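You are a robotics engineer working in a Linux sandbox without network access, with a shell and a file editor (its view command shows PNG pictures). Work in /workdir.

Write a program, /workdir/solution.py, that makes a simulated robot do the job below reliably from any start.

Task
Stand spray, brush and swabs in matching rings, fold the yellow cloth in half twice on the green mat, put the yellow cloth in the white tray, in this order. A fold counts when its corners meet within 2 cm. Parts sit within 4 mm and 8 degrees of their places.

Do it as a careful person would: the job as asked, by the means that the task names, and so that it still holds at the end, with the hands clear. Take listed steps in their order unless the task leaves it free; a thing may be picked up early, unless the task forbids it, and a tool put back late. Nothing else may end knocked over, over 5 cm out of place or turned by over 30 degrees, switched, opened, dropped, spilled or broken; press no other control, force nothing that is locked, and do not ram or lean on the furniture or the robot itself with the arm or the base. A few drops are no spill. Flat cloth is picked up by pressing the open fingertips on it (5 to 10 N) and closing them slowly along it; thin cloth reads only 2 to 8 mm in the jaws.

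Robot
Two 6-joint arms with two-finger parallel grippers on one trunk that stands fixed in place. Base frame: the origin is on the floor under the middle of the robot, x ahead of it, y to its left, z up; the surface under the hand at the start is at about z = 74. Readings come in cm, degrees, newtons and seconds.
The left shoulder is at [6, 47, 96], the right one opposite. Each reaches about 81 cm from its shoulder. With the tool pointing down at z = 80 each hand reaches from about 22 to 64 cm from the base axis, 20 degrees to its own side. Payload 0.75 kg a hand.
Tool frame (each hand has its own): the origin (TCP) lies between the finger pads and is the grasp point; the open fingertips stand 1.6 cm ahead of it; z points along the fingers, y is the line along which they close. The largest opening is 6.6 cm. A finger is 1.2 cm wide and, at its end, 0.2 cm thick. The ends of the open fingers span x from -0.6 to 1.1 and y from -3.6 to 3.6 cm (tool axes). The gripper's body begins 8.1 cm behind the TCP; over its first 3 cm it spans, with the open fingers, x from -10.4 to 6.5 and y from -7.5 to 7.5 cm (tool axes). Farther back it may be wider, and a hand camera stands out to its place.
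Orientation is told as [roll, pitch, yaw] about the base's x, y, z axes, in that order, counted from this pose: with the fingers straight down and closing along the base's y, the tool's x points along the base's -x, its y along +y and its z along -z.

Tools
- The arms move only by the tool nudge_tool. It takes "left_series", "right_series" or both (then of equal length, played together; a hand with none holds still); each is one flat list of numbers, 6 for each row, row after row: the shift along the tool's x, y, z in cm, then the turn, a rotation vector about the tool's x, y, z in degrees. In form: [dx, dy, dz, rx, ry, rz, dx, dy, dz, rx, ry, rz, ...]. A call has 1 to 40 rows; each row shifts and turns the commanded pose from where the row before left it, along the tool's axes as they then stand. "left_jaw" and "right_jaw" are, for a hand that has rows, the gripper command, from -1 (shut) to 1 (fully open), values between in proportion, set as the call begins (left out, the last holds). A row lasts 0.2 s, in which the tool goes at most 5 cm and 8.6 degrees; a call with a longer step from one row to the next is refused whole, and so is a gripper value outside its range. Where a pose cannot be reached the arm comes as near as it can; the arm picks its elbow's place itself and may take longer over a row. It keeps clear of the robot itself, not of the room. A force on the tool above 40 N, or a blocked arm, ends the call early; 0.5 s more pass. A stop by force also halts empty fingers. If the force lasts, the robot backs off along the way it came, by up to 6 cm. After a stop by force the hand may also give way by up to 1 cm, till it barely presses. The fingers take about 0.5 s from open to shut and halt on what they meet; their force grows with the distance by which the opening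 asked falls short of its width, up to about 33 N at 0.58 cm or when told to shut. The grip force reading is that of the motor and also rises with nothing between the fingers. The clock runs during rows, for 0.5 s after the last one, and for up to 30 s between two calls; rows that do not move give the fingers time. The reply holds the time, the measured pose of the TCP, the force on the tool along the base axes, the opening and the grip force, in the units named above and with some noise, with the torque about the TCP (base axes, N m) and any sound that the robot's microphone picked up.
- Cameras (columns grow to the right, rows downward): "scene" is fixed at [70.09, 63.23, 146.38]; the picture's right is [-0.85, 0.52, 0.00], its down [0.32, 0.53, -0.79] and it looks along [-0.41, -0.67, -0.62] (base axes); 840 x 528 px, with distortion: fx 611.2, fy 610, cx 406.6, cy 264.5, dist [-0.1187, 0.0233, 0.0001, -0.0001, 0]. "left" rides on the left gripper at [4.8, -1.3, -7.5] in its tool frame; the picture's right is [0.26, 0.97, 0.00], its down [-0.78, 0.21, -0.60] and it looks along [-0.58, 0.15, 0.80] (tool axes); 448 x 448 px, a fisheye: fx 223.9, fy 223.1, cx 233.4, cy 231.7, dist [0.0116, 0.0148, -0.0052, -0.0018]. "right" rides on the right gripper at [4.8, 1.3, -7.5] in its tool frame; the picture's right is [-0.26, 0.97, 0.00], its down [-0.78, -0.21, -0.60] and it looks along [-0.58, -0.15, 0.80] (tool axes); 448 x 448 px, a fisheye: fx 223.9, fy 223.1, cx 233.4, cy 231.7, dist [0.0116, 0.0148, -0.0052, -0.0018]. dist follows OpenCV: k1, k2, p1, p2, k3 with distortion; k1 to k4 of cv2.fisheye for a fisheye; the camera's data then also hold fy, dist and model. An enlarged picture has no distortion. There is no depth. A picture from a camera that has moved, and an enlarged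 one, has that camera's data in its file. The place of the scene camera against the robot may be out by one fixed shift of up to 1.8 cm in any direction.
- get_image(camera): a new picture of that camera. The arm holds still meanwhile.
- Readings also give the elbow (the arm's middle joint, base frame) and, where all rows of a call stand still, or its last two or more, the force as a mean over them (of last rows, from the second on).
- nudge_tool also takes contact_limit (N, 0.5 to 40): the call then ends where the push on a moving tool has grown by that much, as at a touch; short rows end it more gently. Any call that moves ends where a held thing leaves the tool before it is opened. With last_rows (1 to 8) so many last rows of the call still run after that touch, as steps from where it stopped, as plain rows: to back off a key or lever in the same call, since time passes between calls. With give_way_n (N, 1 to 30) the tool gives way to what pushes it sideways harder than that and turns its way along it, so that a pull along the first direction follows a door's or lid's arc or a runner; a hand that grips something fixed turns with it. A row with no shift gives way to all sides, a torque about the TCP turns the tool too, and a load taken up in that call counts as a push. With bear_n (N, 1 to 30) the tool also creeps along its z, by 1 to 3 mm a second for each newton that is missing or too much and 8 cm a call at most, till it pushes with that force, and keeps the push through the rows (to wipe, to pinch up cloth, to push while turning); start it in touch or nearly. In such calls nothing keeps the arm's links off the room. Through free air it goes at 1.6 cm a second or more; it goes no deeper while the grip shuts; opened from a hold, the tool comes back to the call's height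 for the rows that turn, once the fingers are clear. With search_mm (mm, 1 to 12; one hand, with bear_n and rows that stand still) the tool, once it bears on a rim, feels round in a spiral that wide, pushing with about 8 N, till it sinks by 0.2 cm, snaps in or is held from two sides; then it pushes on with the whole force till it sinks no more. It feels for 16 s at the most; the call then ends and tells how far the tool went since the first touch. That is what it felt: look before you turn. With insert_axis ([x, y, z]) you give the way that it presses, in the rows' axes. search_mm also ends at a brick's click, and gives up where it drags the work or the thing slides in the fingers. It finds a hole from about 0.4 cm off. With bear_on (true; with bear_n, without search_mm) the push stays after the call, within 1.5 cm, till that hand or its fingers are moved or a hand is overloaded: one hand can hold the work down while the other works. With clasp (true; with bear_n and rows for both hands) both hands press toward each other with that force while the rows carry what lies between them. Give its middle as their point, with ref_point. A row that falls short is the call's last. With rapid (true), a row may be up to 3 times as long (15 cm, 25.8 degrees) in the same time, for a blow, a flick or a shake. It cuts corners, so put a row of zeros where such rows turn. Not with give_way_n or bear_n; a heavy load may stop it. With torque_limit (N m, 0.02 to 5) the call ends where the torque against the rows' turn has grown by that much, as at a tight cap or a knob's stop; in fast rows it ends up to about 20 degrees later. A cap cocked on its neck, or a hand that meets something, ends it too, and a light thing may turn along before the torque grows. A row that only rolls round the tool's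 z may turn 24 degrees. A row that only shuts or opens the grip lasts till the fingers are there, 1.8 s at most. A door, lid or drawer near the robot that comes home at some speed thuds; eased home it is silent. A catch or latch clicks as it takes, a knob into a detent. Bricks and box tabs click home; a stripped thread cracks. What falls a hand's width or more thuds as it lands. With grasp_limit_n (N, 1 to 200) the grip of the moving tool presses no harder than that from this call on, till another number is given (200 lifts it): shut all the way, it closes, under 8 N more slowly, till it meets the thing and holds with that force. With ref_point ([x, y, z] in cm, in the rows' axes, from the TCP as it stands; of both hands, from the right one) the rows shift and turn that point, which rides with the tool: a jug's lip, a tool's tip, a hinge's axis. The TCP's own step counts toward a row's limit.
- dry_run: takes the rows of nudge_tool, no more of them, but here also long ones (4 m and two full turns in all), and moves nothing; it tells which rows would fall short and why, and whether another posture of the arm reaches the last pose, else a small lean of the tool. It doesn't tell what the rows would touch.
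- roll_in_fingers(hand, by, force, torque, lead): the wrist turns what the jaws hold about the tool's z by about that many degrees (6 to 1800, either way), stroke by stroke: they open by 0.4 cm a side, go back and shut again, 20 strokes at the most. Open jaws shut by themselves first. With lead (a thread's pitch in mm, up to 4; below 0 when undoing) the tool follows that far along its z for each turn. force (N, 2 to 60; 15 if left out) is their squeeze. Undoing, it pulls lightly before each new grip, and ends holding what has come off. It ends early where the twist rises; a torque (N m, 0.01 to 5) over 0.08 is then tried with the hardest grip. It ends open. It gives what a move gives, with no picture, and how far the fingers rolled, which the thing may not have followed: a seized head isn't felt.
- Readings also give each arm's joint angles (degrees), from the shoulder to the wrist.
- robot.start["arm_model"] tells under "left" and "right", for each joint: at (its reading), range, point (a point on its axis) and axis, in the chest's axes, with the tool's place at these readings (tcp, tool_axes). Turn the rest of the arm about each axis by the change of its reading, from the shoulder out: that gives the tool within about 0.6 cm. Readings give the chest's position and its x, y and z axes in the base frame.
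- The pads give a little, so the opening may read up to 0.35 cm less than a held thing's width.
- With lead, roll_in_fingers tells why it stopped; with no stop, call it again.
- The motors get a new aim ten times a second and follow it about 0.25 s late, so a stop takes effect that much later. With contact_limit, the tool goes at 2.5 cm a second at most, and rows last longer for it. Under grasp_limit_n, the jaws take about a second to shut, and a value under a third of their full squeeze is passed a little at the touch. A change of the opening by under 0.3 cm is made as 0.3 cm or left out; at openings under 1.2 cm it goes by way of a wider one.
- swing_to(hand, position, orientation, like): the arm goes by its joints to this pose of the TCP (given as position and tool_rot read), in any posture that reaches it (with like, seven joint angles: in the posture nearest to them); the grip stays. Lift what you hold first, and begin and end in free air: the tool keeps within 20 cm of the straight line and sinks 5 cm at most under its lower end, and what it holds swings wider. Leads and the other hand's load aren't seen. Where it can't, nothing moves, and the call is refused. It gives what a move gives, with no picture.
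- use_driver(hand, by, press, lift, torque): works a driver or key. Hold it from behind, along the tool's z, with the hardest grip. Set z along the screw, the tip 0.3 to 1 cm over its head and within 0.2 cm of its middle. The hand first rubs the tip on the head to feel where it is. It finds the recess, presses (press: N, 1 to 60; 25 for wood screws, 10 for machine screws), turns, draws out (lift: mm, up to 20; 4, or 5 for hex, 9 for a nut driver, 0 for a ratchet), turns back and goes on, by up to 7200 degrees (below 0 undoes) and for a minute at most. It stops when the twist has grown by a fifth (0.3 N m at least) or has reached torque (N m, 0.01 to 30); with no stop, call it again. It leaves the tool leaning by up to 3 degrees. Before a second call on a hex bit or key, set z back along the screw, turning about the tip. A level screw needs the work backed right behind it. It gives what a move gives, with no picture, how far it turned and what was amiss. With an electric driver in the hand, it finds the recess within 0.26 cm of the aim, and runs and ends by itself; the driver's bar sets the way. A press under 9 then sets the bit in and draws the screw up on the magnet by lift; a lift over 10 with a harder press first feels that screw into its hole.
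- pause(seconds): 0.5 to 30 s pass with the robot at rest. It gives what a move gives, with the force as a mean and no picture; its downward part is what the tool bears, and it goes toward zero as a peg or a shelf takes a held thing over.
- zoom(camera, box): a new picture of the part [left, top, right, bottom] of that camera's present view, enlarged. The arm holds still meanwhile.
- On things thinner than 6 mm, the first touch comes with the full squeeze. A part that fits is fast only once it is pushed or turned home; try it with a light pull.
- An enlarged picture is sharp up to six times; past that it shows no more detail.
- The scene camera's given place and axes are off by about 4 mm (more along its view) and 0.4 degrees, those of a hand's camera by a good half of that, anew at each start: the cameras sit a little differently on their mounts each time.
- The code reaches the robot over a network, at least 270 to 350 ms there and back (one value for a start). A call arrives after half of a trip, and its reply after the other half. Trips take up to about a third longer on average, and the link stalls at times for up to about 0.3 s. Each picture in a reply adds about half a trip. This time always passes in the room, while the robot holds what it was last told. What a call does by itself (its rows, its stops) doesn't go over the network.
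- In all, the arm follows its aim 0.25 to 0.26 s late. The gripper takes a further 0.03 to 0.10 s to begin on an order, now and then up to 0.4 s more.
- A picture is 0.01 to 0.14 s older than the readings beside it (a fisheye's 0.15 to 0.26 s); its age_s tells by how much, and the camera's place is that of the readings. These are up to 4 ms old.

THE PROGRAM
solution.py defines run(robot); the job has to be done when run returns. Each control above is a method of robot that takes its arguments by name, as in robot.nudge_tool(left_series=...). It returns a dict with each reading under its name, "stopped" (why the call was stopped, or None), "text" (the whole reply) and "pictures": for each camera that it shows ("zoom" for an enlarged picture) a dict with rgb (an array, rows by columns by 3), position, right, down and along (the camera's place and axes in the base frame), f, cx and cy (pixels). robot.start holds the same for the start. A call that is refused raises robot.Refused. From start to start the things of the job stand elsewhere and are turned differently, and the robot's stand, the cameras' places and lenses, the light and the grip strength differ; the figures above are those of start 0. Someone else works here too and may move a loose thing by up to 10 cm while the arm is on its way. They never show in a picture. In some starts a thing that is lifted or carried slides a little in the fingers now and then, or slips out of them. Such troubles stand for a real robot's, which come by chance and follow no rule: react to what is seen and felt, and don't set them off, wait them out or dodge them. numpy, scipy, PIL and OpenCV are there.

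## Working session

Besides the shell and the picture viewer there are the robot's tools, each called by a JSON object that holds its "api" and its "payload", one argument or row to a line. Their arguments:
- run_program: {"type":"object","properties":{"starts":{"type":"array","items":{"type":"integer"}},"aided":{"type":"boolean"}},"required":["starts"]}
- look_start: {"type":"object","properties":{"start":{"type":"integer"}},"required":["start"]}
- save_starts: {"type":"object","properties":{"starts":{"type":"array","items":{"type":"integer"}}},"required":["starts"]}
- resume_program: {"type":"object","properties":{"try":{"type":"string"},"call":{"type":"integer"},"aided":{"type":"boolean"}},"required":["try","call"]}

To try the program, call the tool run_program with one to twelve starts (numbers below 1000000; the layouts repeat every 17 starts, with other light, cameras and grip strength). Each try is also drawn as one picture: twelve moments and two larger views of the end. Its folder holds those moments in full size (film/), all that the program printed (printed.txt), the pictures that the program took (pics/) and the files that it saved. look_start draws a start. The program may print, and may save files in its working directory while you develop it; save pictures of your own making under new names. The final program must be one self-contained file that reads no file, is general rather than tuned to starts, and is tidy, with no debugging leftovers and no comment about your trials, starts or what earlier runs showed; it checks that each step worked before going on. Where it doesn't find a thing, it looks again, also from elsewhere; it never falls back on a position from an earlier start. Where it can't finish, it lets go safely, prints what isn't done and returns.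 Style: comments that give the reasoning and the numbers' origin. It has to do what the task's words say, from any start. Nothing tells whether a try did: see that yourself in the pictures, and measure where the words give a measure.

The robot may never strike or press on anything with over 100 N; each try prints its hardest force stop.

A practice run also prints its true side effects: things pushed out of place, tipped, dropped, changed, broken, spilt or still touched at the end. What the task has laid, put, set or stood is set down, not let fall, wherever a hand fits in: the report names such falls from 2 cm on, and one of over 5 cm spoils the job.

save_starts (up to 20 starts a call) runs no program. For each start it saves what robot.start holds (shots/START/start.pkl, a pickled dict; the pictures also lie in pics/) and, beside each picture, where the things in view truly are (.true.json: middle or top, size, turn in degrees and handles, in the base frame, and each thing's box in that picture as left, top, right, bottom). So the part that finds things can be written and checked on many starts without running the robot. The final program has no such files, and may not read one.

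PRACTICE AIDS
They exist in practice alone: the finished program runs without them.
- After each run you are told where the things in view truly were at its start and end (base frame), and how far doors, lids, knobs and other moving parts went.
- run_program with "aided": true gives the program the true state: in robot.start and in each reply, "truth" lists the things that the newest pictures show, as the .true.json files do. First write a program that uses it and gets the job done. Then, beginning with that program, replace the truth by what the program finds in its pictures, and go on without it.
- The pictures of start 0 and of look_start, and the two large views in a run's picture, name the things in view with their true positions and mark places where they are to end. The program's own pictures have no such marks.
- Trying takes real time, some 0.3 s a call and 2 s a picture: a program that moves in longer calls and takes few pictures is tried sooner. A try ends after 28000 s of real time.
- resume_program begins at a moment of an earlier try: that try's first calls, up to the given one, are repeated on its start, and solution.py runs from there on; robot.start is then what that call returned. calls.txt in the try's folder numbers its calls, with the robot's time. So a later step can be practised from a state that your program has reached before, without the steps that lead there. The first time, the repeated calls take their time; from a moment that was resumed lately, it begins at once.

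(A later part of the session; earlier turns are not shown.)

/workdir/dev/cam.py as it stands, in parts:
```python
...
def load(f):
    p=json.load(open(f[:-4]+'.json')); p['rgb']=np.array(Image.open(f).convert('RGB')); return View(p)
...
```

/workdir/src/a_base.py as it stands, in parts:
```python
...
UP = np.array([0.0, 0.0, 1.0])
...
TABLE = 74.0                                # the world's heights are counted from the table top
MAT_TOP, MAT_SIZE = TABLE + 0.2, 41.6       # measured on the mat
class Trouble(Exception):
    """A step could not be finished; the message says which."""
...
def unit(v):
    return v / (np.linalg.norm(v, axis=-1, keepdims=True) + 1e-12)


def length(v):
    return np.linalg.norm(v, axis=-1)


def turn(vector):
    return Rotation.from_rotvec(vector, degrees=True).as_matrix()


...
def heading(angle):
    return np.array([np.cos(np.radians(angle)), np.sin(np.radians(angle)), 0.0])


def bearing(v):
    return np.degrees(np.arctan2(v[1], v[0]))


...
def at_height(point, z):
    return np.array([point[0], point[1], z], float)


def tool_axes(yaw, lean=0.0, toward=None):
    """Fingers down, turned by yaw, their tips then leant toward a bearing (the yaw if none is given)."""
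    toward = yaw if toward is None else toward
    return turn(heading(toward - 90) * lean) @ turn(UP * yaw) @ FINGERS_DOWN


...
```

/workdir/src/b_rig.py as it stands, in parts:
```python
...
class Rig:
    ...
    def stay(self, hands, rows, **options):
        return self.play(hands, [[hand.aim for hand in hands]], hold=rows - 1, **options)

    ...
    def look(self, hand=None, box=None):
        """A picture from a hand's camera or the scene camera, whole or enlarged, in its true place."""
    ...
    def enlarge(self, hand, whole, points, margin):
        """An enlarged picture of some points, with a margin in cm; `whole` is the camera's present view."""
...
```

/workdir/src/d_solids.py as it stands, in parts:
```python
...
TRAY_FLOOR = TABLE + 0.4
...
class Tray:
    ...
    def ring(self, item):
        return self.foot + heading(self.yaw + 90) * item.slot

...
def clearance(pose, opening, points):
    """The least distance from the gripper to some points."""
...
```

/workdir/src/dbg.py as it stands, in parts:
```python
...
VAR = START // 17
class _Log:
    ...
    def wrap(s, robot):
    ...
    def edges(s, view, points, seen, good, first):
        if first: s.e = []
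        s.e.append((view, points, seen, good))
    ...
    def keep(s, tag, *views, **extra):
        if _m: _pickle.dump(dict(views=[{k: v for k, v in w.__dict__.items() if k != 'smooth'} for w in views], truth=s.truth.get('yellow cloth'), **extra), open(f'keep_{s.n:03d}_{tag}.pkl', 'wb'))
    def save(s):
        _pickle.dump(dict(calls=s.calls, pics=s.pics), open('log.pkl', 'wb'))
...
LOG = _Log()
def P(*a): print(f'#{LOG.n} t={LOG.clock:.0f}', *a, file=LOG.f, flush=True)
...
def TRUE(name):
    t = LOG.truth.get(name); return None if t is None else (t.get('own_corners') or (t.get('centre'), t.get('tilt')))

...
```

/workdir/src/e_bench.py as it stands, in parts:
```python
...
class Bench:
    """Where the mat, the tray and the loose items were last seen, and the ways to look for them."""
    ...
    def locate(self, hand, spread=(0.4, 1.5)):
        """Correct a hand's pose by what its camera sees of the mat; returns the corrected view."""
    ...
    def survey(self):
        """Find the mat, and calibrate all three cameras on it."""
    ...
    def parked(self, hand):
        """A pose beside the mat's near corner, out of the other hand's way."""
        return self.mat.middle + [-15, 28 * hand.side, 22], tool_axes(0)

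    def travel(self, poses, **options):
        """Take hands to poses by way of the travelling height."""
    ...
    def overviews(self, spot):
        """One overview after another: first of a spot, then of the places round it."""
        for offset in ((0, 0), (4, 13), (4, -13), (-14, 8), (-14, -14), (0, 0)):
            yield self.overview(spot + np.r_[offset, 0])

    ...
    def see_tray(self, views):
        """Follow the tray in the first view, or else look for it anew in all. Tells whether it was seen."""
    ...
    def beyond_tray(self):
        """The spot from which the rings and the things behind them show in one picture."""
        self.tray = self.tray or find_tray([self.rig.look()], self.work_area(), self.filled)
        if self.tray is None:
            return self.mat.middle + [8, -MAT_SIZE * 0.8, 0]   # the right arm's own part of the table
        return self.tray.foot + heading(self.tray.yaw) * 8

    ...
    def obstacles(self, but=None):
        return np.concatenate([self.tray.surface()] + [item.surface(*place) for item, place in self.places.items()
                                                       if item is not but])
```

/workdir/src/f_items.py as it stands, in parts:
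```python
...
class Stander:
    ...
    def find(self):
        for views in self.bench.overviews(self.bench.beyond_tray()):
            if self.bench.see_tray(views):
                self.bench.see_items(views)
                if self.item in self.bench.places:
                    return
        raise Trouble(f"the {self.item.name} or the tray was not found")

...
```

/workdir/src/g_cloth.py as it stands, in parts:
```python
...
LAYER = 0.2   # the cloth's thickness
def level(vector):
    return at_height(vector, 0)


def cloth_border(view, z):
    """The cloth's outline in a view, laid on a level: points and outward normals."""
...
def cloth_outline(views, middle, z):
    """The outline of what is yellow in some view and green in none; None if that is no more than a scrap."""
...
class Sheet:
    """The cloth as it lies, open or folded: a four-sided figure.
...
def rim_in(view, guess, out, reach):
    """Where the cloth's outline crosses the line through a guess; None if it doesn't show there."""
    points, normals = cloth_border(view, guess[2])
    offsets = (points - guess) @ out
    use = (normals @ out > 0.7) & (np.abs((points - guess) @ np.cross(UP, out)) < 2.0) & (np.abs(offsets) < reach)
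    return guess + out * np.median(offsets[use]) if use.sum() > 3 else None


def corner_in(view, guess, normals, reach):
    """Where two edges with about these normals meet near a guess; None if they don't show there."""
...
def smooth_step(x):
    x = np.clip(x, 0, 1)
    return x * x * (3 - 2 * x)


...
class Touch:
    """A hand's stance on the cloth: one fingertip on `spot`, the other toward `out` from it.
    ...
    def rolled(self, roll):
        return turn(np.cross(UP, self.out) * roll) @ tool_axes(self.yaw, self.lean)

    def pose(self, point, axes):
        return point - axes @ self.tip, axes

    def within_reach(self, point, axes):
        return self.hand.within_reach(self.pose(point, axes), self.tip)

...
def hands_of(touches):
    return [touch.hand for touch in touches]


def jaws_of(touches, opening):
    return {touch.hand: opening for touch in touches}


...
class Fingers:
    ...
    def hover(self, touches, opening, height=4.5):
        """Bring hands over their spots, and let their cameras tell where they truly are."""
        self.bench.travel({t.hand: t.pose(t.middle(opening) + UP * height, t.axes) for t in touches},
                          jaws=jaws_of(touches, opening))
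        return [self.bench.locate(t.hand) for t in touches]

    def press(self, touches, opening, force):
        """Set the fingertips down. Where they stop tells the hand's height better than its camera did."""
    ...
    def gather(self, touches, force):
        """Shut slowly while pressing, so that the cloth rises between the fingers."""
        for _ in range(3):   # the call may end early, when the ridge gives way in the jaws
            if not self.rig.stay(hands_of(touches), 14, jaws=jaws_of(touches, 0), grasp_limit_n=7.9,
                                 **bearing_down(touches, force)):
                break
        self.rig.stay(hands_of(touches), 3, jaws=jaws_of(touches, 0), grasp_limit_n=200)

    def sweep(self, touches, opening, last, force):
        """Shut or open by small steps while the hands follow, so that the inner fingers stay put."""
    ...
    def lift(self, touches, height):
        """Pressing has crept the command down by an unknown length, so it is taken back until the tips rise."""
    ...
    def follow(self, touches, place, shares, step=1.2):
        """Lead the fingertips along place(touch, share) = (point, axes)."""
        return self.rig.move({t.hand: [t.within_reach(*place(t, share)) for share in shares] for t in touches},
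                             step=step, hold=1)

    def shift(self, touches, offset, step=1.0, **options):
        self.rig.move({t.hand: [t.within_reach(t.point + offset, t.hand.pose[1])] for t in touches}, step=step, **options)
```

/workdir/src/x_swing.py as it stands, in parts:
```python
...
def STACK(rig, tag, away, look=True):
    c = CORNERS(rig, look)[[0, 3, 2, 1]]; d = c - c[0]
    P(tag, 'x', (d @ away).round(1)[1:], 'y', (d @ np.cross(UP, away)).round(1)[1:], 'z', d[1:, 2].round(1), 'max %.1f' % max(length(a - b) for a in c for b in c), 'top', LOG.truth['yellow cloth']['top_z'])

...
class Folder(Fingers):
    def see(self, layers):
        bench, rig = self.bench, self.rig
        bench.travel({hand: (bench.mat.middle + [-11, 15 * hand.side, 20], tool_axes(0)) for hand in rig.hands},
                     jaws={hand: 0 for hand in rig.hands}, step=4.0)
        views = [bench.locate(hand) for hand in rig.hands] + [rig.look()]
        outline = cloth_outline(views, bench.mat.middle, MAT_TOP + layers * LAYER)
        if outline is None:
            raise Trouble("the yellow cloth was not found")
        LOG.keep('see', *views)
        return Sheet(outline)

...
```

```bash
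cd /workdir/src; sed -n '/def put_in_tray/,$p' x_all.py; cat ../dev/kv.py; cat ../dev/c.sh
```

```text
    def put_in_tray(self):
        bench, rig = self.bench, self.rig; L, R = rig.hands
        for views in bench.overviews(bench.beyond_tray()):
            if bench.see_tray(views): break
        sheet = self.see(4); bench.travel({L: bench.parked(L)}, step=4.0); P('  size', sheet.size)
        tray = bench.tray; o = sheet.outline; out, side = -sheet.away, sheet.left
        middle = out * ((o @ out).max() + (o @ out).min()) / 2 + side * ((o @ side).max() + (o @ side).min()) / 2 + UP * MAT_TOP
        roll, d, force = V['T']
        t, = self.pinch({R: sheet.rim(middle, out)}, out, {R: 90}, d, 4, roll, force, {R: range(0, 41, 2)}); STACK(rig, '  gripped', -out, False)
        u = heading(tray.yaw - 90); yaw = wrap(bearing(u) - bearing(out)); end = at_height(tray.well + u * (7.6 - d), TRAY_FLOOR + 1.0)
        Lt = 11; c0 = level(t.spot - out * Lt); c1 = level(end - u * (Lt + 2))
        s = np.linalg.solve(np.c_[out[:2], u[:2]], (c1 - c0)[:2]); knee = c0 + out * s[0]; r = min(s); H = V['HT']; LR = V['LR']
        def axes(y, x): return turn(UP * y) @ turn(np.cross(UP, out) * (roll * (1 - x) + LR * x)) @ tool_axes(t.yaw, t.lean * (1 - x))
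        def curve(t, x):
            a, b = knee - out * r, knee + u * r
            c = (1 - x) ** 2 * a + 2 * x * (1 - x) * knee + x * x * b; dd = unit((1 - x) * (knee - a) + x * (b - knee))
            return at_height(c + dd * Lt, MAT_TOP + 3 + (H - 3) * smooth_step(x / 0.6)), axes(wrap(bearing(dd) - bearing(out)), x)
        self.follow([t], lambda t, x: (at_height(t.spot, MAT_TOP + 3), t.axes), [1], 1.0); STACK(rig, '  up3', -out)
        self.follow([t], curve, np.linspace(0.05, 1, 20), 1.0); STACK(rig, '  curve', -u)
        self.follow([t], lambda t, x: (end - u * 5 * (1 - x) + UP * (MAT_TOP + H - end[2]) * (1 - x ** 1.4), axes(yaw, 1)), np.linspace(0, 1, 6), 1.0)
        SCENE(rig, 'laid', t.point - u * 4, 15); STACK(rig, '  laid', -u, False)
        if V['back']:
            self.shift([t], -u * V['back'], 0.6, hold=1); STACK(rig, '  pushed', -u); self.shift([t], u * V['back'] * 0.5, 0.6, hold=1)
        rig.stay([R], 2, jaws={R: 2.4}); self.shift([t], UP * 6)
        STACK(rig, 'TRAY', -u); c = CORNERS(rig, False); P('well', (np.array(LOG.truth['yellow cloth']['centre']) - tray.well)[:2], 'c3', (c[3] - tray.well)[:2], 'tray moved', (np.array(TRUE('white tray')[0]) - tray.middle)[:2])
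        bench.travel({R: (at_height(tray.well + [6, 2, 0], TABLE + 18), tool_axes(0))}, jaws={R: 6.6})
        v = rig.look(R); z = rig.enlarge(R, v, [tray.well], 12); LOG.image(z.rgb, 'TRAY'); LOG.keep('TRAY', v, z, rig.look())
        corner = tray.well - u * 8 - heading(tray.yaw) * 8 + UP * 0.5
        self.inspect(R, corner, heading(tray.yaw + 135), 'tray3', -1.0)
        c = CORNERS(rig, False); spot = c[2] + u * V['drag'][0] + heading(tray.yaw) * V['drag'][1]
        t = Touch(R, at_height(spot - heading(tray.yaw) * 1.5, TRAY_FLOOR + 0.7), heading(tray.yaw), -90); self.hover([t], 3.0); self.press([t], 3.0, V['drag'][2]); p = t.point
        rig.push({R: -u * 2.5}, 6, **bearing_down([t], V['drag'][2])); P('  dragged', (t.point - p) @ -u); t.spot = t.point; self.lift([t], 3); STACK(rig, 'DRAG', -u); P('  c3 moved', (CORNERS(rig, False)[3] - c[3])[:2])

V = dict(both=1, skew=0, force=8, d=(5.8, 5.2, 5.8, 2.9)[VAR % 4], roll=(7, 9, 11, 9)[VAR % 4], over=0.3, e=3.0, free=(1.6, 4.0, 1.0), wipe=(-3, -7)[VAR // 4 % 2], hold=(2, 7)[VAR // 2 % 2])
def run(robot):
    robot = LOG.wrap(robot)
    try:
        P('V', *[V[k] for k in ('d', 'roll', 'wipe', 'hold')]); bench = Bench(robot); bench.survey(); F = Folder(bench)
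        F.first_fold(); F.square_up(); F.second_fold()
    except Exception as e:
        import traceback; P('TROUBLE', traceback.format_exc()[-700:])
    finally:
        LOG.save()
import sys, pickle, glob, os, re
import numpy as np, cv2
def load_src(*names):
    g = {}
    src = ''.join(open('/workdir/src/' + n).read() + '\n' for n in ('a_base.py', 'dbg.py') + names)
    exec(compile(src, 'src', 'exec'), g); return g
def views_of(G, f):
    d = pickle.load(open(f, 'rb')); vs = []
    for w in d['views']:
        v = G['View'].__new__(G['View']); v.__dict__.update(w); v.smooth = cv2.GaussianBlur(v.rgb.astype(np.float32), (0, 0), 0.7); vs.append(v)
    return vs, d
def ortho(v, c, half, n, z):
    s = np.linspace(half, -half, n); X, Y = np.meshgrid(s, s, indexing='ij')
    P = np.dstack([c[0] + X, c[1] + Y, np.full_like(X, z)])
    return v.sample(v.rgb, v.project(P)).clip(0, 255).astype(np.uint8)
def mark(m, c, half, p, col):
    n = m.shape[0]; cv2.circle(m, (int((half - (p[1] - c[1])) / 2 / half * n), int((half - (p[0] - c[0])) / 2 / half * n)), 2, col, -1)
def sheet(ims, cols, f='/tmp/m.png'):
    from PIL import Image
    h = max(m.shape[0] for m in ims); w = max(m.shape[1] for m in ims)
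    out = np.zeros((h * ((len(ims) - 1) // cols + 1), w * cols, 3), np.uint8)
    for k, m in enumerate(ims): out[k // cols * h:k // cols * h + m.shape[0], k % cols * w:k % cols * w + m.shape[1]] = m
    Image.fromarray(out).save(f)
def runs(r): return sorted(glob.glob(f'/workdir/runs/{r}_start*'), key=lambda d: int(d.split('start')[-1]))
#!/bin/bash
# usage: c.sh RUN regex [width] -- one line per start
for d in $(ls -d /workdir/runs/$1_start* | sort -t t -k3 -n); do echo "$(basename $d | sed 's/.*start//'): $(grep -E "$2" $d/out.txt | sed -E "s/^#[0-9]+ t=[0-9]+ +//; s/'//g; s/  +/ /g; s/\[ /[/g; s/ \]/]/g; s/np.float64//g; s/left/L/g; s/right/R/g; s/([0-9])\. /\1 /g; s/([0-9])\.\]/\1]/g; s/(^|[ [-])0\./\1./g; ${4:-}" | cut -c1-${3:-170} | tr '\n' '|')"; done
```

```bash
cd /workdir/runs; ls | sed 's/_start.*//' | uniq -c | tail -22 | tr '\n' ' '; ls 038_start$(ls -d 038_* | head -1 | sed 's/.*start//') | head -40; for r in 02{4,5,6,7,8,9} 03{0,1,2,3}; do d=$(ls -d ${r}_* | head -1); echo $r $(grep -h "^V = " $d/*.py 2>/dev/null | cut -c1-330); done
```

```text
      6 017      12 018      12 019       9 020      12 021      12 022      12 023      12 024      12 025      12 026       2 027      12 028      12 029      12 030      12 031       1 032       1 033      12 034      12 035      12 036       6 037      12 038 calls.txt
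dbg_008_map.png
dbg_031_map.png
film
film.png
keep_008_see.pkl
keep_011_hover1_left.pkl
keep_011_hover1_right.pkl
keep_019_nip_left.pkl
keep_021_nip_right.pkl
keep_031_see.pkl
keep_034_hover_left.pkl
log.pkl
out.txt
pics
printed.txt
solution.py
024
025
026
027
028
029
030
031
032
033 V = dict(both=VAR % 2, skew=(0, -6, -12)[VAR % 3], force=8, d=4.0, over=-1.0, iron=((0, 1), (2.5, 1), (0, 6), (2.5, 6))[VAR % 4],
```

```bash
cd /workdir; for r in 02{2,3,4,5,6,7,8,9} 03{0,1,2,3}; do echo $r $(grep -l TRAY runs/${r}_*/out.txt 2>/dev/null | wc -l); done; dev/c.sh 038 ' V |LAID1|PINCHED|HELD|steer|STEER|FOLD2|Trouble' 130 "s/ top .*//; s/ c0 .*//" | grep RLr
```

```text
022 11
023 7
024 12
025 12
026 10
027 2
028 12
029 12
030 0
031 10
032 0
033 0
37: V RLr (45, 3.6)|LAID1 L [-0 -.7] R [.3 -.7]|PINCHED 0 .24 d 3.5|HELD a [-.5 -1.3 -3.1] b [-.3 .7 .8] z [.3 .4] max 3.2|steer [1 -.9 1 -.9]|STEER a [-.2 .4 -1.3] b [-.6 -.3 -.1] z [.4 .5] max 1.7|FOLD2 a [-.2 .4 -1.3] b [-.6 -.3 -.1] z [.4 .5] max 1.7|
92: V RLr (45, 2.6)|LAID1 L [0 -.9] R [0 -.7]|PINCHED 0 .27 d 2.7|HELD a [-.6 -1.2 -2.6] b [-.4 .9 .8] z [.3 .4] max 2.7|steer [.5 -1.1 .3 -1.2]|STEER a [-.3 .2 -1.2] b [-.7 -.5 -.7] z [.4 .5] max 1.5|FOLD2 a [-.4 -0 -1.3] b [-.7 -.4 -.5] z [.4 .5] max 1.5|
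145: V RLr (0, 3.0)|LAID1 L [.1 -.5] R [.2 -.5]|PINCHED 0 .19 d 2.9|HELD a [-.1 -.2 -1.6] b [-.4 -2 -2.3] z [.3 .5] max 2.8|steer [2.8 2 3 2]|STEER a [-.1 .4 -.6] b [-.3 -1.4 -.5] z [.3 .3] max 1.5|steer [.8 .8 .8 .7]|STEER a [-.1 1.2 .3] b [-.3 -.2 .1] z [.2 .4] max 1.3|FOLD2 a [-.1 1.2 .2] b [-.3 .6 1.5] z [0 0] max 1.8|
199: V RLr (22, 3.2)|LAID1 L [.1 -.9] R [0 -.8]|PINCHED 0 .23 d 3.2|HELD a [-1.2 -4.4 -4.4] b [-0 .6 .8] z [4.7 2.8] max 6.5|steer [3.1 -.7 3.2 -.7]|STEER a [0 -2.5 -1.9] b [-.2 -.2 .1] z [4.9 3.1] max 5.5|steer [2.2 -0 2.2 -.2]|STEER a [.4 -.6 0] b [-.1 -.4 -.1] z [5 3.3] max 5.1|FOLD2 a [.4 4.1 1.7] b [-.1 .3 .3] z [0 .2] max 4.1|
```

```bash
cd /workdir/runs; for r in 02{4,5,6,8,9} 031; do d=$(ls -d ${r}_* | head -1); echo $r; grep -h -A2 "V = dict" $d/solution.py | cut -c1-300 | head -3; done; cd ..; dev/c.sh 029 ' V |FOLD2|TRAY|well' 130 "s/ top .*//; s/ c0 .*//"; cat runs/038_start37/printed.txt | tail -20
```

```text
024
        V = dict(mode='slow', force=8, e=(8.0, 6.0)[VAR % 2], H=(8, 11)[VAR // 2 % 2], roll=(5.5, 8, 11)[VAR // 4 % 3], d=3.2, short=0.3, carry='drag'); P('V', V)
        bench = Bench(robot); bench.survey(); rig = bench.rig; mat = bench.mat
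        F = Folder(bench); sheet = F.see(1); hands = rig.hands; L, R = hands
025
        V = dict(mode='slow', force=8, w=(4.1, 4.45)[VAR // 2 % 2], e=(9.0, 10.3, 11.6)[VAR // 4 % 3], dip=VAR % 2, H=8, roll=10, d=3.3, short=0.0, dT=(2.5, 3.4)[VAR % 2], rT=(14, 8)[VAR // 2 % 2], carry='drag'); P('V', V)
        bench = Bench(robot); bench.survey(); rig = bench.rig; mat = bench.mat
        F = Folder(bench); sheet = F.see(1); hands = rig.hands; L, R = hands
026
        V = dict(turn=VAR % 2, extra=(2, 6)[VAR // 2 % 2], d1=(2.4, 3.0, 2.0)[VAR // 4 % 3], d2=(3.0, 2.5, 3.5)[VAR // 4 % 3], spread=0.0, dT=3.0, rT=10, carry='drag'); P('V', V)
        bench = Bench(robot); bench.survey(); rig = bench.rig; mat = bench.mat
        F = Folder(bench); sheet = F.see(1); hands = rig.hands; L, R = hands
028
        V = dict(mode='slow', force=8, w=4.45, e=(2.6, 4.5)[VAR % 2], e2=2.2, lean=14, H=17, d=(2.6, 3.3)[VAR // 2 % 2], roll=(10, 14, 7.5)[VAR // 4 % 3], over=-0.5, dT=(2.5, 3.2)[VAR // 3 % 2], rT=12, carry=('drag', 'hang')[(VAR + VAR // 2) % 2]); P('V', V)
        bench = Bench(robot); bench.survey(); rig = bench.rig; mat = bench.mat
        F = Folder(bench); sheet = F.see(1); hands = rig.hands; L, R = hands
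029
        V = dict(e=3.0, e2=2.2, H=9, d=(3.3, 4.2)[VAR % 2], roll=(7.5, 10.5)[VAR // 2 % 2], first='RL'[VAR // 4 % 2], wipe=VAR // 3 % 2, over=-0.3, dT=3.2, rT=12, L=11, HT=(6, 8)[VAR % 2]); P('V', V)
        bench = Bench(robot); bench.survey(); rig = bench.rig; mat = bench.mat
        F = Folder(bench); sheet = F.see(1); hands = rig.hands; L, R = hands
031
        V = dict(e=3.0, e2=2.4, H=9, d=4.0, roll=11, lean=20, free='ABC'[VAR % 3], pull=(0, 6)[VAR // 3 % 2], over=-1.0, skew=(8, -8)[VAR // 6 % 2], T=((20, 2.2, 4), (14, 2.6, 5))[VAR % 2], HT=7); P('V', V)
        bench = Bench(robot); bench.survey(); rig = bench.rig; mat = bench.mat
        F = Folder(bench); sheet = F.see(1); hands = rig.hands; L, R = hands
0: V {e: 3.0, e2: 2.2, H: 9, d: 3.3, roll: 7.5, first: R, wipe: 0, over: -.3, dT: 3.2, rT: 12, L: 11, HT: 6}|FOLD2 c [54.2, 5.1, 74.7]|TRAY c [39.6, -24.8, 74.9]|well [38.96 -25.16 74.24] ([41.8, -25.0, 75.7], 0)|
19: V {e: 3.0, e2: 2.2, H: 9, d: 4.2, roll: 7.5, first: R, wipe: 0, over: -.3, dT: 3.2, rT: 12, L: 11, HT: 8}|FOLD2 c [53.6, 5.1, 74.7]|TRAY c [38.8, -33.4, 74.9]|well [39.41 -34.78 74.38] ([41.8, -35.0, 75.7], 0)|
37: V {e: 3.0, e2: 2.2, H: 9, d: 3.3, roll: 10.5, first: R, wipe: 0, over: -.3, dT: 3.2, rT: 12, L: 11, HT: 6}|FOLD2 c [53.1, 5.8, 75.0]|TRAY c [38.9, -24.9, 75.0]|well [38.79 -25.58 74.37] ([41.8, -25.0, 75.7], 0)|
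55: V {e: 3.0, e2: 2.2, H: 9, d: 4.2, roll: 10.5, first: R, wipe: 1, over: -.3, dT: 3.2, rT: 12, L: 11, HT: 8}|FOLD2 c [54.4, 5.5, 74.7]|TRAY c [39.5, -29.9, 74.9]|well [39.52 -30.26 74.28] ([41.8, -30.0, 75.7], 0)|
73: V {e: 3.0, e2: 2.2, H: 9, d: 3.3, roll: 7.5, first: L, wipe: 1, over: -.3, dT: 3.2, rT: 12, L: 11, HT: 6}|FOLD2 c [54.6, 5.2, 74.7]|TRAY c [38.8, -34.5, 75.0]|well [38.96 -34.93 74.17] ([41.8, -35.0, 75.7], 0)|
91: V {e: 3.0, e2: 2.2, H: 9, d: 4.2, roll: 7.5, first: L, wipe: 1, over: -.3, dT: 3.2, rT: 12, L: 11, HT: 8}|FOLD2 c [55.2, 3.7, 74.7]|TRAY c [38.6, -25.2, 74.9]|well [37.7 -25.03 74.19] ([41.8, -25.0, 75.7], 0)|
109: V {e: 3.0, e2: 2.2, H: 9, d: 3.3, roll: 10.5, first: L, wipe: 0, over: -.3, dT: 3.2, rT: 12, L: 11, HT: 6}|FOLD2 c [54.0, 5.9, 74.9]|TRAY c [39.1, -25.3, 75.0]|well [38.9 -25.06 74.08] ([41.8, -25.0, 75.7], 0)|
128: V {e: 3.0, e2: 2.2, H: 9, d: 4.2, roll: 10.5, first: L, wipe: 0, over: -.3, dT: 3.2, rT: 12, L: 11, HT: 8}|FOLD2 c [53.9, 6.0, 74.7]|TRAY c [39.1, -24.7, 74.9]|well [39.2 -24.7 74.16] ([41.8, -25.0, 75.7], 0)|
146: V {e: 3.0, e2: 2.2, H: 9, d: 3.3, roll: 7.5, first: R, wipe: 0, over: -.3, dT: 3.2, rT: 12, L: 11, HT: 6}|FOLD2 c [54.0, 4.3, 74.7]|TRAY c [40.0, -24.8, 74.9]|well [39.58 -25.33 74.27] ([41.8, -25.0, 75.7], 0)|
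164: V {e: 3.0, e2: 2.2, H: 9, d: 4.2, roll: 7.5, first: R, wipe: 1, over: -.3, dT: 3.2, rT: 12, L: 11, HT: 8}|FOLD2 c [54.2, 5.5, 74.9]|TRAY c [37.9, -25.5, 75.0]|well [38.86 -24.93 73.56] ([41.8, -25.0, 75.7], 0)|
182: V {e: 3.0, e2: 2.2, H: 9, d: 3.3, roll: 10.5, first: R, wipe: 1, over: -.3, dT: 3.2, rT: 12, L: 11, HT: 6}|FOLD2 c [55.8, 4.6, 74.7]|TRAY c [38.4, -24.9, 75.0]|well [38.61 -24.7 74.27] ([41.8, -25.0, 75.7], 0)|
202: V {e: 3.0, e2: 2.2, H: 9, d: 4.2, roll: 10.5, first: R, wipe: 1, over: -.3, dT: 3.2, rT: 12, L: 11, HT: 8}|FOLD2 c [55.7, 5.0, 74.7]|TRAY c [38.8, -34.2, 74.9]|well [38.95 -35.12 74.29] ([41.8, -35.0, 75.7], 0)|
```

```bash
cd /workdir; python3 - <<'E'
import json,glob,numpy as np
for s in range(17):
    T=json.load(open(glob.glob(f'shots/{s}/**/*scene*.true.json',recursive=True)[0]))
    T=T if isinstance(T,list) else T.get('things',T)
    d={t['name']:t for t in T if 'centre' in t}
    c=np.array(d['yellow cloth']['own_corners']); tr=np.array(d['white tray']['centre'])
    m=(c[1]+c[2])/2; ring=tr+[10.1,6.6,0]
    print(s,'mid right',m[:2].round(1),'ring',ring[:2].round(1),'d',(m-ring)[:2].round(1),'yaw',round(np.degrees(np.arctan2(*(c[2]-c[1])[1::-1])),1),'left mid',((c[0]+c[3])/2)[:2].round(1))
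E
```

```text
0 mid right [47.2 -8.8] ring [ 51.9 -18.4] d [-4.7  9.6] yaw 5.0 left mid [43.7 23.4]
1 mid right [45.4 -5.8] ring [ 51.9 -18.4] d [-6.4 12.6] yaw -1.4 left mid [45.7 26.5]
2 mid right [ 52.  -17.2] ring [ 51.9 -28.4] d [ 0.1 11.2] yaw 6.0 left mid [48.  14.8]Traceback (most recent call last):
  File "<stdin>", line 6, in <module>
KeyError: 'white tray'
```

```bash
cd /workdir; python3 - <<'E'
import json,glob,numpy as np
for s in range(17):
    d={}
    for f in glob.glob(f'shots/{s}/**/*.true.json',recursive=True):
        T=json.load(open(f)); T=T if isinstance(T,list) else T.get('things',T)
        d.update({t['name']:t for t in T if 'centre' in t})
    c=np.array(d['yellow cloth']['own_corners']); my={4:3,2:-2,5:-2,15:-2}.get(s,8)
    m=(c[1]+c[2])/2; ring=np.array([51.9,my-26.4,0])
    print(s,'mid right',m[:2].round(1),'d',(m-ring)[:2].round(1),'yaw',round(np.degrees(np.arctan2(*(c[2]-c[1])[1::-1])),1),'left mid',((c[0]+c[3])/2)[:2].round(1), 'diag %.1f'%(np.linalg.norm(c[0]-c[2])-np.linalg.norm(c[1]-c[3])), 'sides',[round(float(np.linalg.norm(c[k]-c[k-1])),1) for k in range(4)])
E
grep -h "^V = " runs/03[4-6]_start*/solution.py | sort | uniq -c; grep -l "TRAY" runs/03*/out.txt | sed 's/_start.*//' | uniq -c; grep -h "^V = " runs/032*/solution.py runs/033*/solution.py | cut -c1-400;  grep -h -A1 "^V = " runs/033*/solution.py | tail -1
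```

```text
0 mid right [47.2 -8.8] d [-4.7  9.6] yaw 5.0 left mid [43.7 23.4] diag 1.0 sides [32.3, 32.4, 32.3, 32.4]
1 mid right [45.4 -5.8] d [-6.4 12.6] yaw -1.4 left mid [45.7 26.5] diag 0.8 sides [32.2, 32.3, 32.3, 32.3]
2 mid right [ 52.  -17.2] d [ 0.1 11.2] yaw 6.0 left mid [48.  14.8] diag 0.9 sides [32.3, 32.2, 32.3, 32.2]
3 mid right [46.1 -8.2] d [-5.8 10.2] yaw 4.4 left mid [42.8 24. ] diag 1.1 sides [32.3, 32.3, 32.3, 32.4]
4 mid right [48.1 -9.6] d [-3.8 13.8] yaw 2.8 left mid [45.8 22.6] diag 1.0 sides [32.3, 32.4, 32.2, 32.3]
5 mid right [ 51.1 -18.6] d [-0.8  9.8] yaw 9.5 left mid [45.2 13.2] diag 0.9 sides [32.3, 32.4, 32.2, 32.3]
6 mid right [ 50.3 -11.1] d [-1.6  7.2] yaw 5.1 left mid [46.8 21. ] diag 0.9 sides [32.3, 32.3, 32.3, 32.3]
7 mid right [48.8 -8. ] d [-3.  10.4] yaw -1.1 left mid [48.8 24.3] diag 1.0 sides [32.3, 32.3, 32.3, 32.3]
8 mid right [46.8 -9.9] d [-5.1  8.5] yaw 3.6 left mid [44.2 22.3] diag 0.9 sides [32.4, 32.3, 32.3, 32.3]
9 mid right [46.2 -4.8] d [-5.7 13.6] yaw 4.8 left mid [42.8 27.2] diag 1.0 sides [32.2, 32.3, 32.2, 32.3]
10 mid right [46.  -8.4] d [-5.9 10. ] yaw 3.0 left mid [43.7 23.8] diag 0.9 sides [32.2, 32.3, 32.3, 32.3]
11 mid right [47.  -8.5] d [-4.9  9.9] yaw 6.8 left mid [42.5 23.5] diag 1.0 sides [32.2, 32.3, 32.2, 32.3]
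12 mid right [50.9 -8. ] d [-1.  10.3] yaw 7.7 left mid [46.  23.8] diag 0.9 sides [32.3, 32.3, 32.3, 32.3]
13 mid right [ 46.6 -10.1] d [-5.3  8.3] yaw 3.9 left mid [43.7 22.1] diag 1.0 sides [32.3, 32.3, 32.3, 32.3]
14 mid right [47.6 -9.4] d [-4.3  9. ] yaw 4.8 left mid [44.3 22.7] diag 0.9 sides [32.3, 32.4, 32.3, 32.3]
15 mid right [ 46.4 -15.5] d [-5.4 12.9] yaw 0.7 left mid [45.4 16.8] diag 1.0 sides [32.3, 32.3, 32.3, 32.3]
16 mid right [46.5 -9.8] d [-5.4  8.6] yaw 4.3 left mid [43.4 22.4] diag 1.0 sides [32.3, 32.3, 32.3, 32.3]
     12 V = dict(both=1, skew=0, force=8, d=(5.8, 5.2, 5.8, 2.9)[VAR % 4], roll=(7, 9, 11, 9)[VAR % 4], over=0.3, e=3.0, free=(1.6, 4.0, 1.0), wipe=(-3, -7)[VAR // 4 % 2], hold=(2, 7)[VAR // 2 % 2])
     12 V = dict(both=1, skew=0, force=8, d=4.0, over=0.3, bias=(0.0, 0.5)[VAR % 2], par=(0.9, 0.0, 0.9)[VAR % 3], e=(3.0, 5.0)[VAR // 6 % 2], free=((0.7, 2.6, 0), (1.6, 4.0, 1.0))[VAR // 3 % 2], iron=(12, 22)[VAR % 2], yaw=-90)
     12 V = dict(both=VAR % 2, skew=(0, -5, -9)[VAR % 3], force=8, d=4.0, over=-1.0, iron=((0, 1), (2.5, 1), (0, 6), (2.5, 6))[VAR % 4],
     10 runs/031
     12 runs/034
V = dict(both=VAR % 2, skew=(0, -6, -12)[VAR % 3], force=8, d=4.0, over=-1.0, iron=((0, 1), (2.5, 1), (0, 6), (2.5, 6))[VAR % 4],
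         T=((20, 2.2, 4), (30, 1.6, 4), (40, 1.3, 4))[VAR // 4 % 3], HT=7, LR=(0, -20)[VAR % 2], back=(0, 2.5)[VAR // 2 % 2], drag=((5, 4, 3), (12, 8, 3), (8, 8, 6))[VAR % 3])
```

```bash
cd /workdir; dev/c.sh 038 'NIP|LAID1|moved' 130 "s/ top .*//; s/ c0 .*//; s/ span.*//; s/NIP //; s/ASYM//; s/seen//"; dev/c.sh 037 'NIP|LAID1|moved' 130 "s/ top .*//; s/ c0 .*//; s/ span.*//; s/NIP //; s/ASYM//; s/seen//"; grep -l EMPTYNIP runs/03[4-8]*/out.txt | wc -l;  dev/c.sh 038 'hover' 130 "s/hover//" | head -12
```

```text
2: L 0 .23  -.53  -.49|R 0 .23  .09  .09|LAID1 L [-.3 -.7] R [.1 -.6]|
18: L 0 .22  -.07  -.09|R 0 .22  -.10  -.17|LAID1 L [0 -.6] R [0 -.6]|moved [0 0 0] .3|
37: L 0 .24  -.02  -.38|R 0 .27  -.27  -.25|LAID1 L [-0 -.7] R [.3 -.7]|moved [0 0 0] .24|
55: L 0 .27  -.60  -.29|R 0 .23  -.02  .05|LAID1 L [-.3 -.6] R [.1 -.4]|moved [0 0 0] .15|
74: L 0 .26  -.43  -.44|R 0 .23  -.40  -.3|LAID1 L [-.3 -.5] R [.7 -.4]|moved [0 0 0] .23|
92: L 0 .26  -.17  -.09|R 0 .24  -.38  -.22|LAID1 L [0 -.9] R [0 -.7]|moved [0 0 0] .31|
110: L 0 .26  -.29  -.19|R 0 .25  .03  -.31|LAID1 L [-.3 -1] R [0 -1.1]|
124: L 0 .26  -.15  -.29|R 0 .24  -.02  -.1|LAID1 L [.2 -.7] R [.1 -.8]|moved [0 0 0] .24|
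145: L 0 .26  .32  -.11|R 0 .22  .02  -.36|LAID1 L [.1 -.5] R [.2 -.5]|moved [0 0 0] .19|
163: L 0 .26  .05  -.01|R 0 .22  -.55  -.33|LAID1 L [.1 -.8] R [.3 -.8]|moved [0 0 0] .26|
181: L 0 .25  .59  .4|R 0 .25  -.22  -.05|LAID1 L [.5 -1.1] R [.1 -1.2]|moved [0 0 0] .3|
199: L 0 .27  -.07  -.26|R 0 .25  .25  .13|LAID1 L [.1 -.9] R [0 -.8]|moved [0 0 0] .23|
0: L 0 .25  .22  -.41|R 0 .21  -.06  -.28|LAID1 L [.1 -1.1] R [-0 -1]|moved [0 0 0] .27|
18: L 0 .23  .13  .09|R 0 .22  -.03  -.1|LAID1 L [0 -.6] R [.1 -.6]|moved [-.5 0 0] .17|
36: L 0 .27  -.44  -.18|R 0 .24  -.05  -.03|LAID1 L [-.3 -.6] R [.1 -.5]|moved [0 0 0] .24|
54: L 0 .23  .06  -.02|R 0 .21  -.45  -.52|LAID1 L [-.1 -.7] R [.3 -.5]|moved [0 .1 0] .27|
72: L 0 .26  -.05  -.0|R 0 .26  -.29  .05|LAID1 L [-.2 -.9] R [-.1 -.7]|
91: L 0 .25  .08  -.1|R 0 .19  -.09  -.52|LAID1 L [.2 -.8] R [.5 -.7]|moved [0 0 0] .28|
3
2:  L [-.01 -.09] [-.05 -.09] [.05 -.45]| R [-.07 .02] [-.08 -.07] [.07 -.71]|
18:  L [-.07 -.05] [.03 -.12] [-0 -.36]| R [-.02 -.04] [-.04 -.04] [-0 -.65]|
37:  L [-.24 -.56] [-.36 -.35] [.05 -.53]| R [.07 -.44] [.01 -.17] [.07 -.77]|
55:  L [.44 -.28] [.3 -.51] [.06 -1.05]| R [-.13 -.02] [.12 -.48] [.03 -.48]|
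74:  L [0 .21] [-.09 .35] [.06 -.58]| R [-.39 .26] [.23 .57] [.06 -.56]|
92:  L [.13 -.16] [-.02 -.17] [0 -.49]| R [.08 0] [-0 -.04] [0 -.68]|
110:  L [.12 .11] [.04 -.18] [.02 -.41]| R [-.35 .22] [-.35 -.1] [.03 -.64]|
124:  L [-.1 -.19] [-.19 -.18] [.08 -.51]| R [-.04 -.04] [-.14 -.13] [.11 -.64]|
145:  L [-.42 -.18] [-.39 -.14] [.07 -.71]| R [-.37 -.06] [-.43 -.12] [.07 -.69]|
163:  L [-.01 -.47] [-.05 -.51] [.02 -.42]| R [.18 -.32] [.07 -.39] [.04 -.77]|
181:  L [-.15 -.17] [-.19 .11] [.02 -.12]| R [.15 0] [.09 .21] [.08 -.54]|
199:  L [-.17 .09] [-.28 .03] [.07 -.52]| R [-.01 .13] [-.23 .12] [.09 -.66]|
```

```bash
cd /workdir/src; cat > h_fold.py <<'E'
def CORNERS(rig, look=True):  # dbg
    if look and LOG.truth: rig.look()  # dbg
    return np.array(TRUE('yellow cloth')) if LOG.truth else np.zeros((4, 3))  # dbg
def STACK(rig, tag, a, look=True):  # dbg
    k = CORNERS(rig, look)[[0, 3, 2, 1]]; d = (k - k[0]) @ np.array([a, np.cross(a, UP), UP]).T  # dbg
    P(tag, 'a', d[1:, 0].round(1), 'b', d[1:, 1].round(1), 'z', d[2:, 2].round(1), 'max %.1f' % max(length(p - q) for p in k for q in k), 'c0', k[0]); return d  # dbg
# ---------------------------------------------------------------- folding the cloth and putting it away

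NIP = 4.45           # fingers this far apart gather a ridge that fills the jaws


class Folder(Fingers):
    def run(self):
        self.first_fold()
        self.second_fold()
        self.put_in_tray()

    def see(self, layers):
        """The cloth's outline, from both hands' cameras and the scene camera."""
        bench, rig = self.bench, self.rig
        bench.travel({hand: (bench.mat.middle + [-11, 15 * hand.side, 20], tool_axes(0)) for hand in rig.hands},
                     jaws={hand: 0 for hand in rig.hands}, step=4.0)
        views = [bench.locate(hand) for hand in rig.hands] + [rig.look()]
        outline = cloth_outline(views, bench.mat.middle, MAT_TOP + layers * LAYER)
        if outline is None:
            raise Trouble("the yellow cloth was not found")
        LOG.keep('see', *views); P('SEE', layers, Sheet(outline).size, Sheet(outline).middle[:2], round(bearing(Sheet(outline).away), 1))  # dbg
        return Sheet(outline)

    # ---- the first fold: hang the cloth over its middle line and lay it down

    def nip_stance(self, hand, corners, rim):
        """The stance across the middle of a side edge, as near to that edge as the things in the tray allow."""
        along = unit(corners[1] - corners[0])
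        out = np.cross(UP, along) * hand.side
        middle = corners.mean(0) + along * V['bias'][hand.side < 0]
        for inset in np.arange(1.3, 5, 0.3):
            spot = middle + out * ((rim - middle) @ out - inset) - along * NIP / 2
            t = Touch(hand, at_height(spot, MAT_TOP + LAYER), along, -90 * hand.side)
            room = clearance(t.pose(t.middle(NIP), t.axes), NIP, self.bench.obstacles())
            if room > 1.3:
                break
        P('  stance', hand.name, round(inset, 1), round(room, 1), t.lean)  # dbg
        return t

    def nip(self, hands, sheet):
        """Nip the cloth at its side edges. Returns the touches; None if it doesn't lie where it was seen."""
        sides = [[0, 3] if hand.side > 0 else [1, 2] for hand in hands]
        rims = [sheet.rim(sheet.corners[side].mean(0), sheet.left * hand.side) for hand, side in zip(hands, sides)]
        views = self.hover([self.nip_stance(hand, sheet.corners[side], rim)
                            for hand, side, rim in zip(hands, sides, rims)], NIP, 7.0)
        touches = []
        for hand, side, rim, view in zip(hands, sides, rims, views):
            corners = [corner_in(view, sheet.corners[k], sheet.normals[k], 1.8) for k in side]
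            rim = rim_in(view, rim, sheet.left * hand.side, 1.5)
            if rim is None or corners[0] is None or corners[1] is None:
                P('UNSEEN', hand.name, rim, corners); LOG.keep('unseen', view)  # dbg
                return None
            touches.append(self.nip_stance(hand, np.array(corners), rim))
        self.press(touches, NIP, 8)
        self.gather(touches, 8)
        self.lift(touches, 2.0)
        P('NIP', [t.hand.opening for t in touches])  # dbg
        return touches

    def take_by_the_middle(self):
        for _ in range(5):
            sheet = self.see(1)
            touches = self.nip(self.rig.hands, sheet)
            if touches is None:
                continue
            for k, t in enumerate(touches):
                if not t.holds:
                    touches[k], = self.nip([t.hand], sheet) or [t]
            if all(t.holds for t in touches):
                return touches, sheet
            self.let_go(touches)
        raise Trouble("the cloth could not be picked up")

    def let_go(self, touches):
        self.rig.stay(hands_of(touches), 3, jaws=jaws_of(touches, 2.5))
        self.shift(touches, UP * 6)

    def first_fold(self):
        mat = self.bench.mat
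        touches, sheet = self.take_by_the_middle()
        away, left = heading(mat.yaw), heading(mat.yaw + 90)
        start = {t: t.point for t in touches}
        middle, span = sum(start.values()) / 2, level(start[touches[0]] - start[touches[1]])
        yaw = wrap(bearing(left) - bearing(span))
        hang, slack = 13.7, 5.0
        laid = mat.middle - away * 16.5 - left * np.clip(mat.middle[1] - 1, 0, 3) + UP * 0.6
        hung = laid + away * (hang + slack) + UP * (hang + 2)

        def carried(t, x):
            rotation = turn(UP * yaw * x)
            return at_height(middle + (hung - middle) * x + rotation @ span * t.hand.side / 2, hung[2]), rotation @ t.axes

        def lowered(t, x):
            return (hung + level(laid - hung) * x + UP * (laid - hung)[2] * x ** 1.4 + left * length(span) / 2 * t.hand.side,
                    turn(UP * yaw) @ t.axes)

        self.follow(touches, lambda t, x: (at_height(start[t], start[t][2] + x * (hung - start[t])[2]), t.axes),
                    np.linspace(0.2, 1, 5))
        self.follow(touches, carried, np.linspace(0.2, 1, 5), 1.5)
        self.follow(touches, lowered, np.linspace(0, 1, 13)[1:])
        P('LAID', [t.hand.opening for t in touches])  # dbg
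        self.let_go(touches)
        c = CORNERS(self.rig); f = np.array([away, left]); P('FOLD1 L', (f @ (c[3] - c[0])).round(1), 'R', (f @ (c[2] - c[1])).round(1))  # dbg

    # ---- the second fold: turn one half over at its corner, and swing it into place

    def pinch(self, hand, find_rim, rim, out, yaw, depth, layers, roll, force):
        """Pinch all layers at a folded edge: one fingertip pins them, the other sweeps in over the mat."""
        z = MAT_TOP + layers * LAYER * 0.8
        opening = (depth + 1.2) / np.cos(np.radians(roll))
        t = Touch(hand, at_height(rim - out * depth, z), out, yaw, roll)
        view, = self.hover([t], opening)
        seen = find_rim(view)
        LOG.keep('hover_' + hand.name, view); P('  rim', None if seen is None else (seen - rim)[:2])  # dbg
        if seen is None:
            return None
        t.spot = at_height(seen - out * depth, z)
        self.press([t], opening, force)
        self.sweep([t], opening, 0, force)
        self.lift([t], 1.0)
        P('PINCHED', t.lean, hand.opening, 'd %.1f' % ((seen - t.spot) @ out))  # dbg
        return t if t.holds else None

    def second_fold(self):
        bench, rig = self.bench, self.rig
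        watcher, hand = rig.hands
        for _ in range(4):
            sheet = self.see(2)
            a, b = sheet.left, sheet.away
            spine = sheet.rim(sheet.middle, -b)
            ends = [spine + a * ((sheet.rim(spine + b * 4, a * side) - spine) @ a) for side in (1, -1)]
            hinge, out = level(sum(ends) / 2), -unit(a + b)
            bench.travel({watcher: (sheet.corners[3] + [3, 6, 16], tool_axes(0))}, step=4.0)
            whole = bench.locate(watcher)
            close = rig.enlarge(watcher, whole, [sheet.corners[3]], 6); LOG.keep('bottom', whole, close); LOG.image(close.rgb, 'b0')
            bottom = corner_in(close, sheet.corners[3], sheet.normals[3], 1.5)
            c = CORNERS(rig, False); P('  bottom', bottom, (bottom - c[0])[:2], (bottom - c[3])[:2])  # dbg

            def corner(view):
                rims = rim_in(view, ends[1] + b * 3.5, -a, 1.5), rim_in(view, ends[1] + a * 3.5, -b, 1.5)
                if rims[0] is None or rims[1] is None:
                    return None
                return rims[0] + b * ((rims[1] - rims[0]) @ b) - out * 0.5

            t = self.pinch(hand, corner, ends[1] - out * 0.5, out, 0, V['d'], 2, 10, 7)
            if t and bottom is not None:
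                break
        else:
            raise Trouble("the folded cloth could not be gripped")
        grip, z0, low = level(t.spot), t.point[2], MAT_TOP + 2.3

        def image(angle):
            normal = turn(-UP * angle) @ a
            return grip + normal * (2 * (hinge - grip) @ normal - 1.0 * angle / 45)

        def over(t, x):
            share = (1 - np.cos(np.pi * x)) / 2
            return (grip + (image(45) - grip) * share + UP * (z0 + (low - z0) * share + 6 * np.sin(np.pi * x)),
                    t.rolled(t.roll * (1 - share)))

        def swung(t, angle):
            return image(angle) + UP * (low - 0.9 * smooth_step(1 - angle / 11)), turn(UP * (90 - 2 * angle)) @ t.rolled(0)

        def top_corner(tag):
            close = rig.enlarge(watcher, whole, [sheet.corners[3]], 6); LOG.keep(tag, close); LOG.image(close.rgb, tag)
            points, _ = cloth_border(close, MAT_TOP + 0.3)
            points = points[(length(points - bottom) < 9)]
            beyond = points[((points - bottom) @ np.array([a, b]).T).max(1) > 0.4]
            d = STACK(rig, tag, a); c = CORNERS(rig, False)  # dbg
            if len(beyond) < 5:
                return None
            top = beyond[np.argmax(beyond @ (a + b))]
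            P('  top', ((top - bottom) @ np.array([a, b]).T).round(1), 'true', ((c[2] - c[0]) @ np.array([a, b]).T).round(1), ((c[1] - c[0]) @ np.array([a, b]).T).round(1), hand.opening)  # dbg
            return top

        self.follow([t], over, np.linspace(0.05, 1, 20))
        self.follow([t], swung, np.linspace(43, V['stop'], 20))
        top = top_corner('HELD')
        if top is not None:
            ea, eb = (top - bottom) @ a - V['goal'][0], (top - bottom) @ b - V['goal'][1]
            move = -b * eb - a * (ea + eb); p = t.point
            rig.move({hand: [t.within_reach(at_height(t.point + move, MAT_TOP + 1.4), turn(-UP * np.degrees(eb / 16)) @ swung(t, V['stop'])[1])]}, step=0.5, hold=1)
            P('  steer', np.round([move @ a, move @ b, (t.point - p) @ a, (t.point - p) @ b], 1))  # dbg
            top_corner('STEER')
        self.let_go([t])
        top_corner('FOLD2')

    # ---- into the tray

    def put_in_tray(self):
        bench, rig = self.bench, self.rig
        hand = bench.right
        roll, depth, force = V['T']
        for _ in range(4):
            bench.travel({bench.left: bench.parked(bench.left)}, step=4.0)
            if not any(bench.see_tray(views) for views in bench.overviews(bench.beyond_tray())):
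                raise Trouble("the tray was not found")
            sheet = self.see(4)
            bench.travel({bench.left: bench.parked(bench.left)}, step=4.0)
            out = -sheet.left
            reach = sheet.outline @ sheet.away
            rim = sheet.rim(sheet.middle + sheet.away * ((reach.max() + reach.min()) / 2 - sheet.middle @ sheet.away), out)
            t = self.pinch(hand, lambda view: rim_in(view, rim, out, 2.0), rim, out, 0, depth, 4, roll, force)
            if t:
                break
        else:
            raise Trouble("the folded cloth could not be gripped")
        STACK(rig, 'GRIPPED', -out)  # dbg
        tray = bench.tray
        onward = heading(tray.yaw - 90)
        end = at_height(tray.well + onward * (7.6 - depth), TRAY_FLOOR + 1.0)
        trail = 11
        first, last = level(t.spot - out * trail), level(end - onward * (trail + 5))
        third = length(last - first) / 3
        knots = np.array([first, first + out * third, last - onward * third, last])

        def axes(way, share):
            return (turn(UP * wrap(bearing(way) - bearing(out))) @ turn(np.cross(UP, out) * roll * (1 - share))
                    @ tool_axes(t.yaw, t.lean * (1 - share)))

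        def drawn(t, x):
            weights = np.array([(1 - x) ** 2, 2 * x * (1 - x), x * x])
            way = unit(weights @ np.diff(knots, axis=0))
            point = weights @ (knots[:3] + x * np.diff(knots, axis=0))
            return at_height(point + way * trail, MAT_TOP + 3 + (V['HT'] - 3) * smooth_step(x / 0.6)), axes(way, x)

        self.follow([t], drawn, np.linspace(0, 1, 21), 1.0)
        STACK(rig, 'DRAWN', -onward)  # dbg
        self.follow([t], lambda t, x: (end - onward * 5 * (1 - x) + UP * (MAT_TOP + V['HT'] - end[2]) * (1 - x ** 1.4), axes(onward, 1)),
                    np.linspace(0.2, 1, 5), 1.0)
        self.let_go([t])
        STACK(rig, 'TRAY', -onward)  # dbg
        if LOG.truth: P('well', (np.array(LOG.truth['yellow cloth']['centre']) - tray.well)[:2], 'top', LOG.truth['yellow cloth']['top_z'], 'tray moved', (np.array(TRUE('white tray')[0]) - tray.middle)[:2])  # dbg
        bench.travel({hand: (at_height(tray.well + [4, 4, 0], TABLE + 18), tool_axes(0))}, jaws={hand: 6.6})
        v = rig.look(hand); z = rig.enlarge(hand, v, [tray.well], 12); LOG.image(z.rgb, 'TRAY'); LOG.keep('TRAY', v, z, rig.look())  # dbg


E
cat > z_cloth.py <<'E'
V = dict(bias=(0.45, 0.05), d=(2.6, 3.2)[VAR % 2], stop=3, goal=(0.6, -0.3), T=((30, 1.6, 4), (20, 2.2, 4))[VAR // 2 % 2], HT=7)
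def run(robot):
    robot = LOG.wrap(robot)
    try:
        P('V', V['d'], V['T']); bench = Bench(robot); bench.survey()
        any(bench.see_tray(views) for views in bench.overviews(bench.beyond_tray()))
        Folder(bench).run()
    except Exception as e:
        import traceback; P('TROUBLE', traceback.format_exc()[-700:])
    finally:
        LOG.save()
E
./mk.sh b_rig.py c_mat.py d_solids.py e_bench.py f_items.py g_cloth.py h_fold.py z_cloth.py; python3 -c "print([17*v+l for v,l in zip(range(12),[6,2,0,4,5,9,12,13,15,1,8,11])])"
```

```text
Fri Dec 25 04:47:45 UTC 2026
[6, 19, 34, 55, 73, 94, 114, 132, 151, 154, 178, 198]
```

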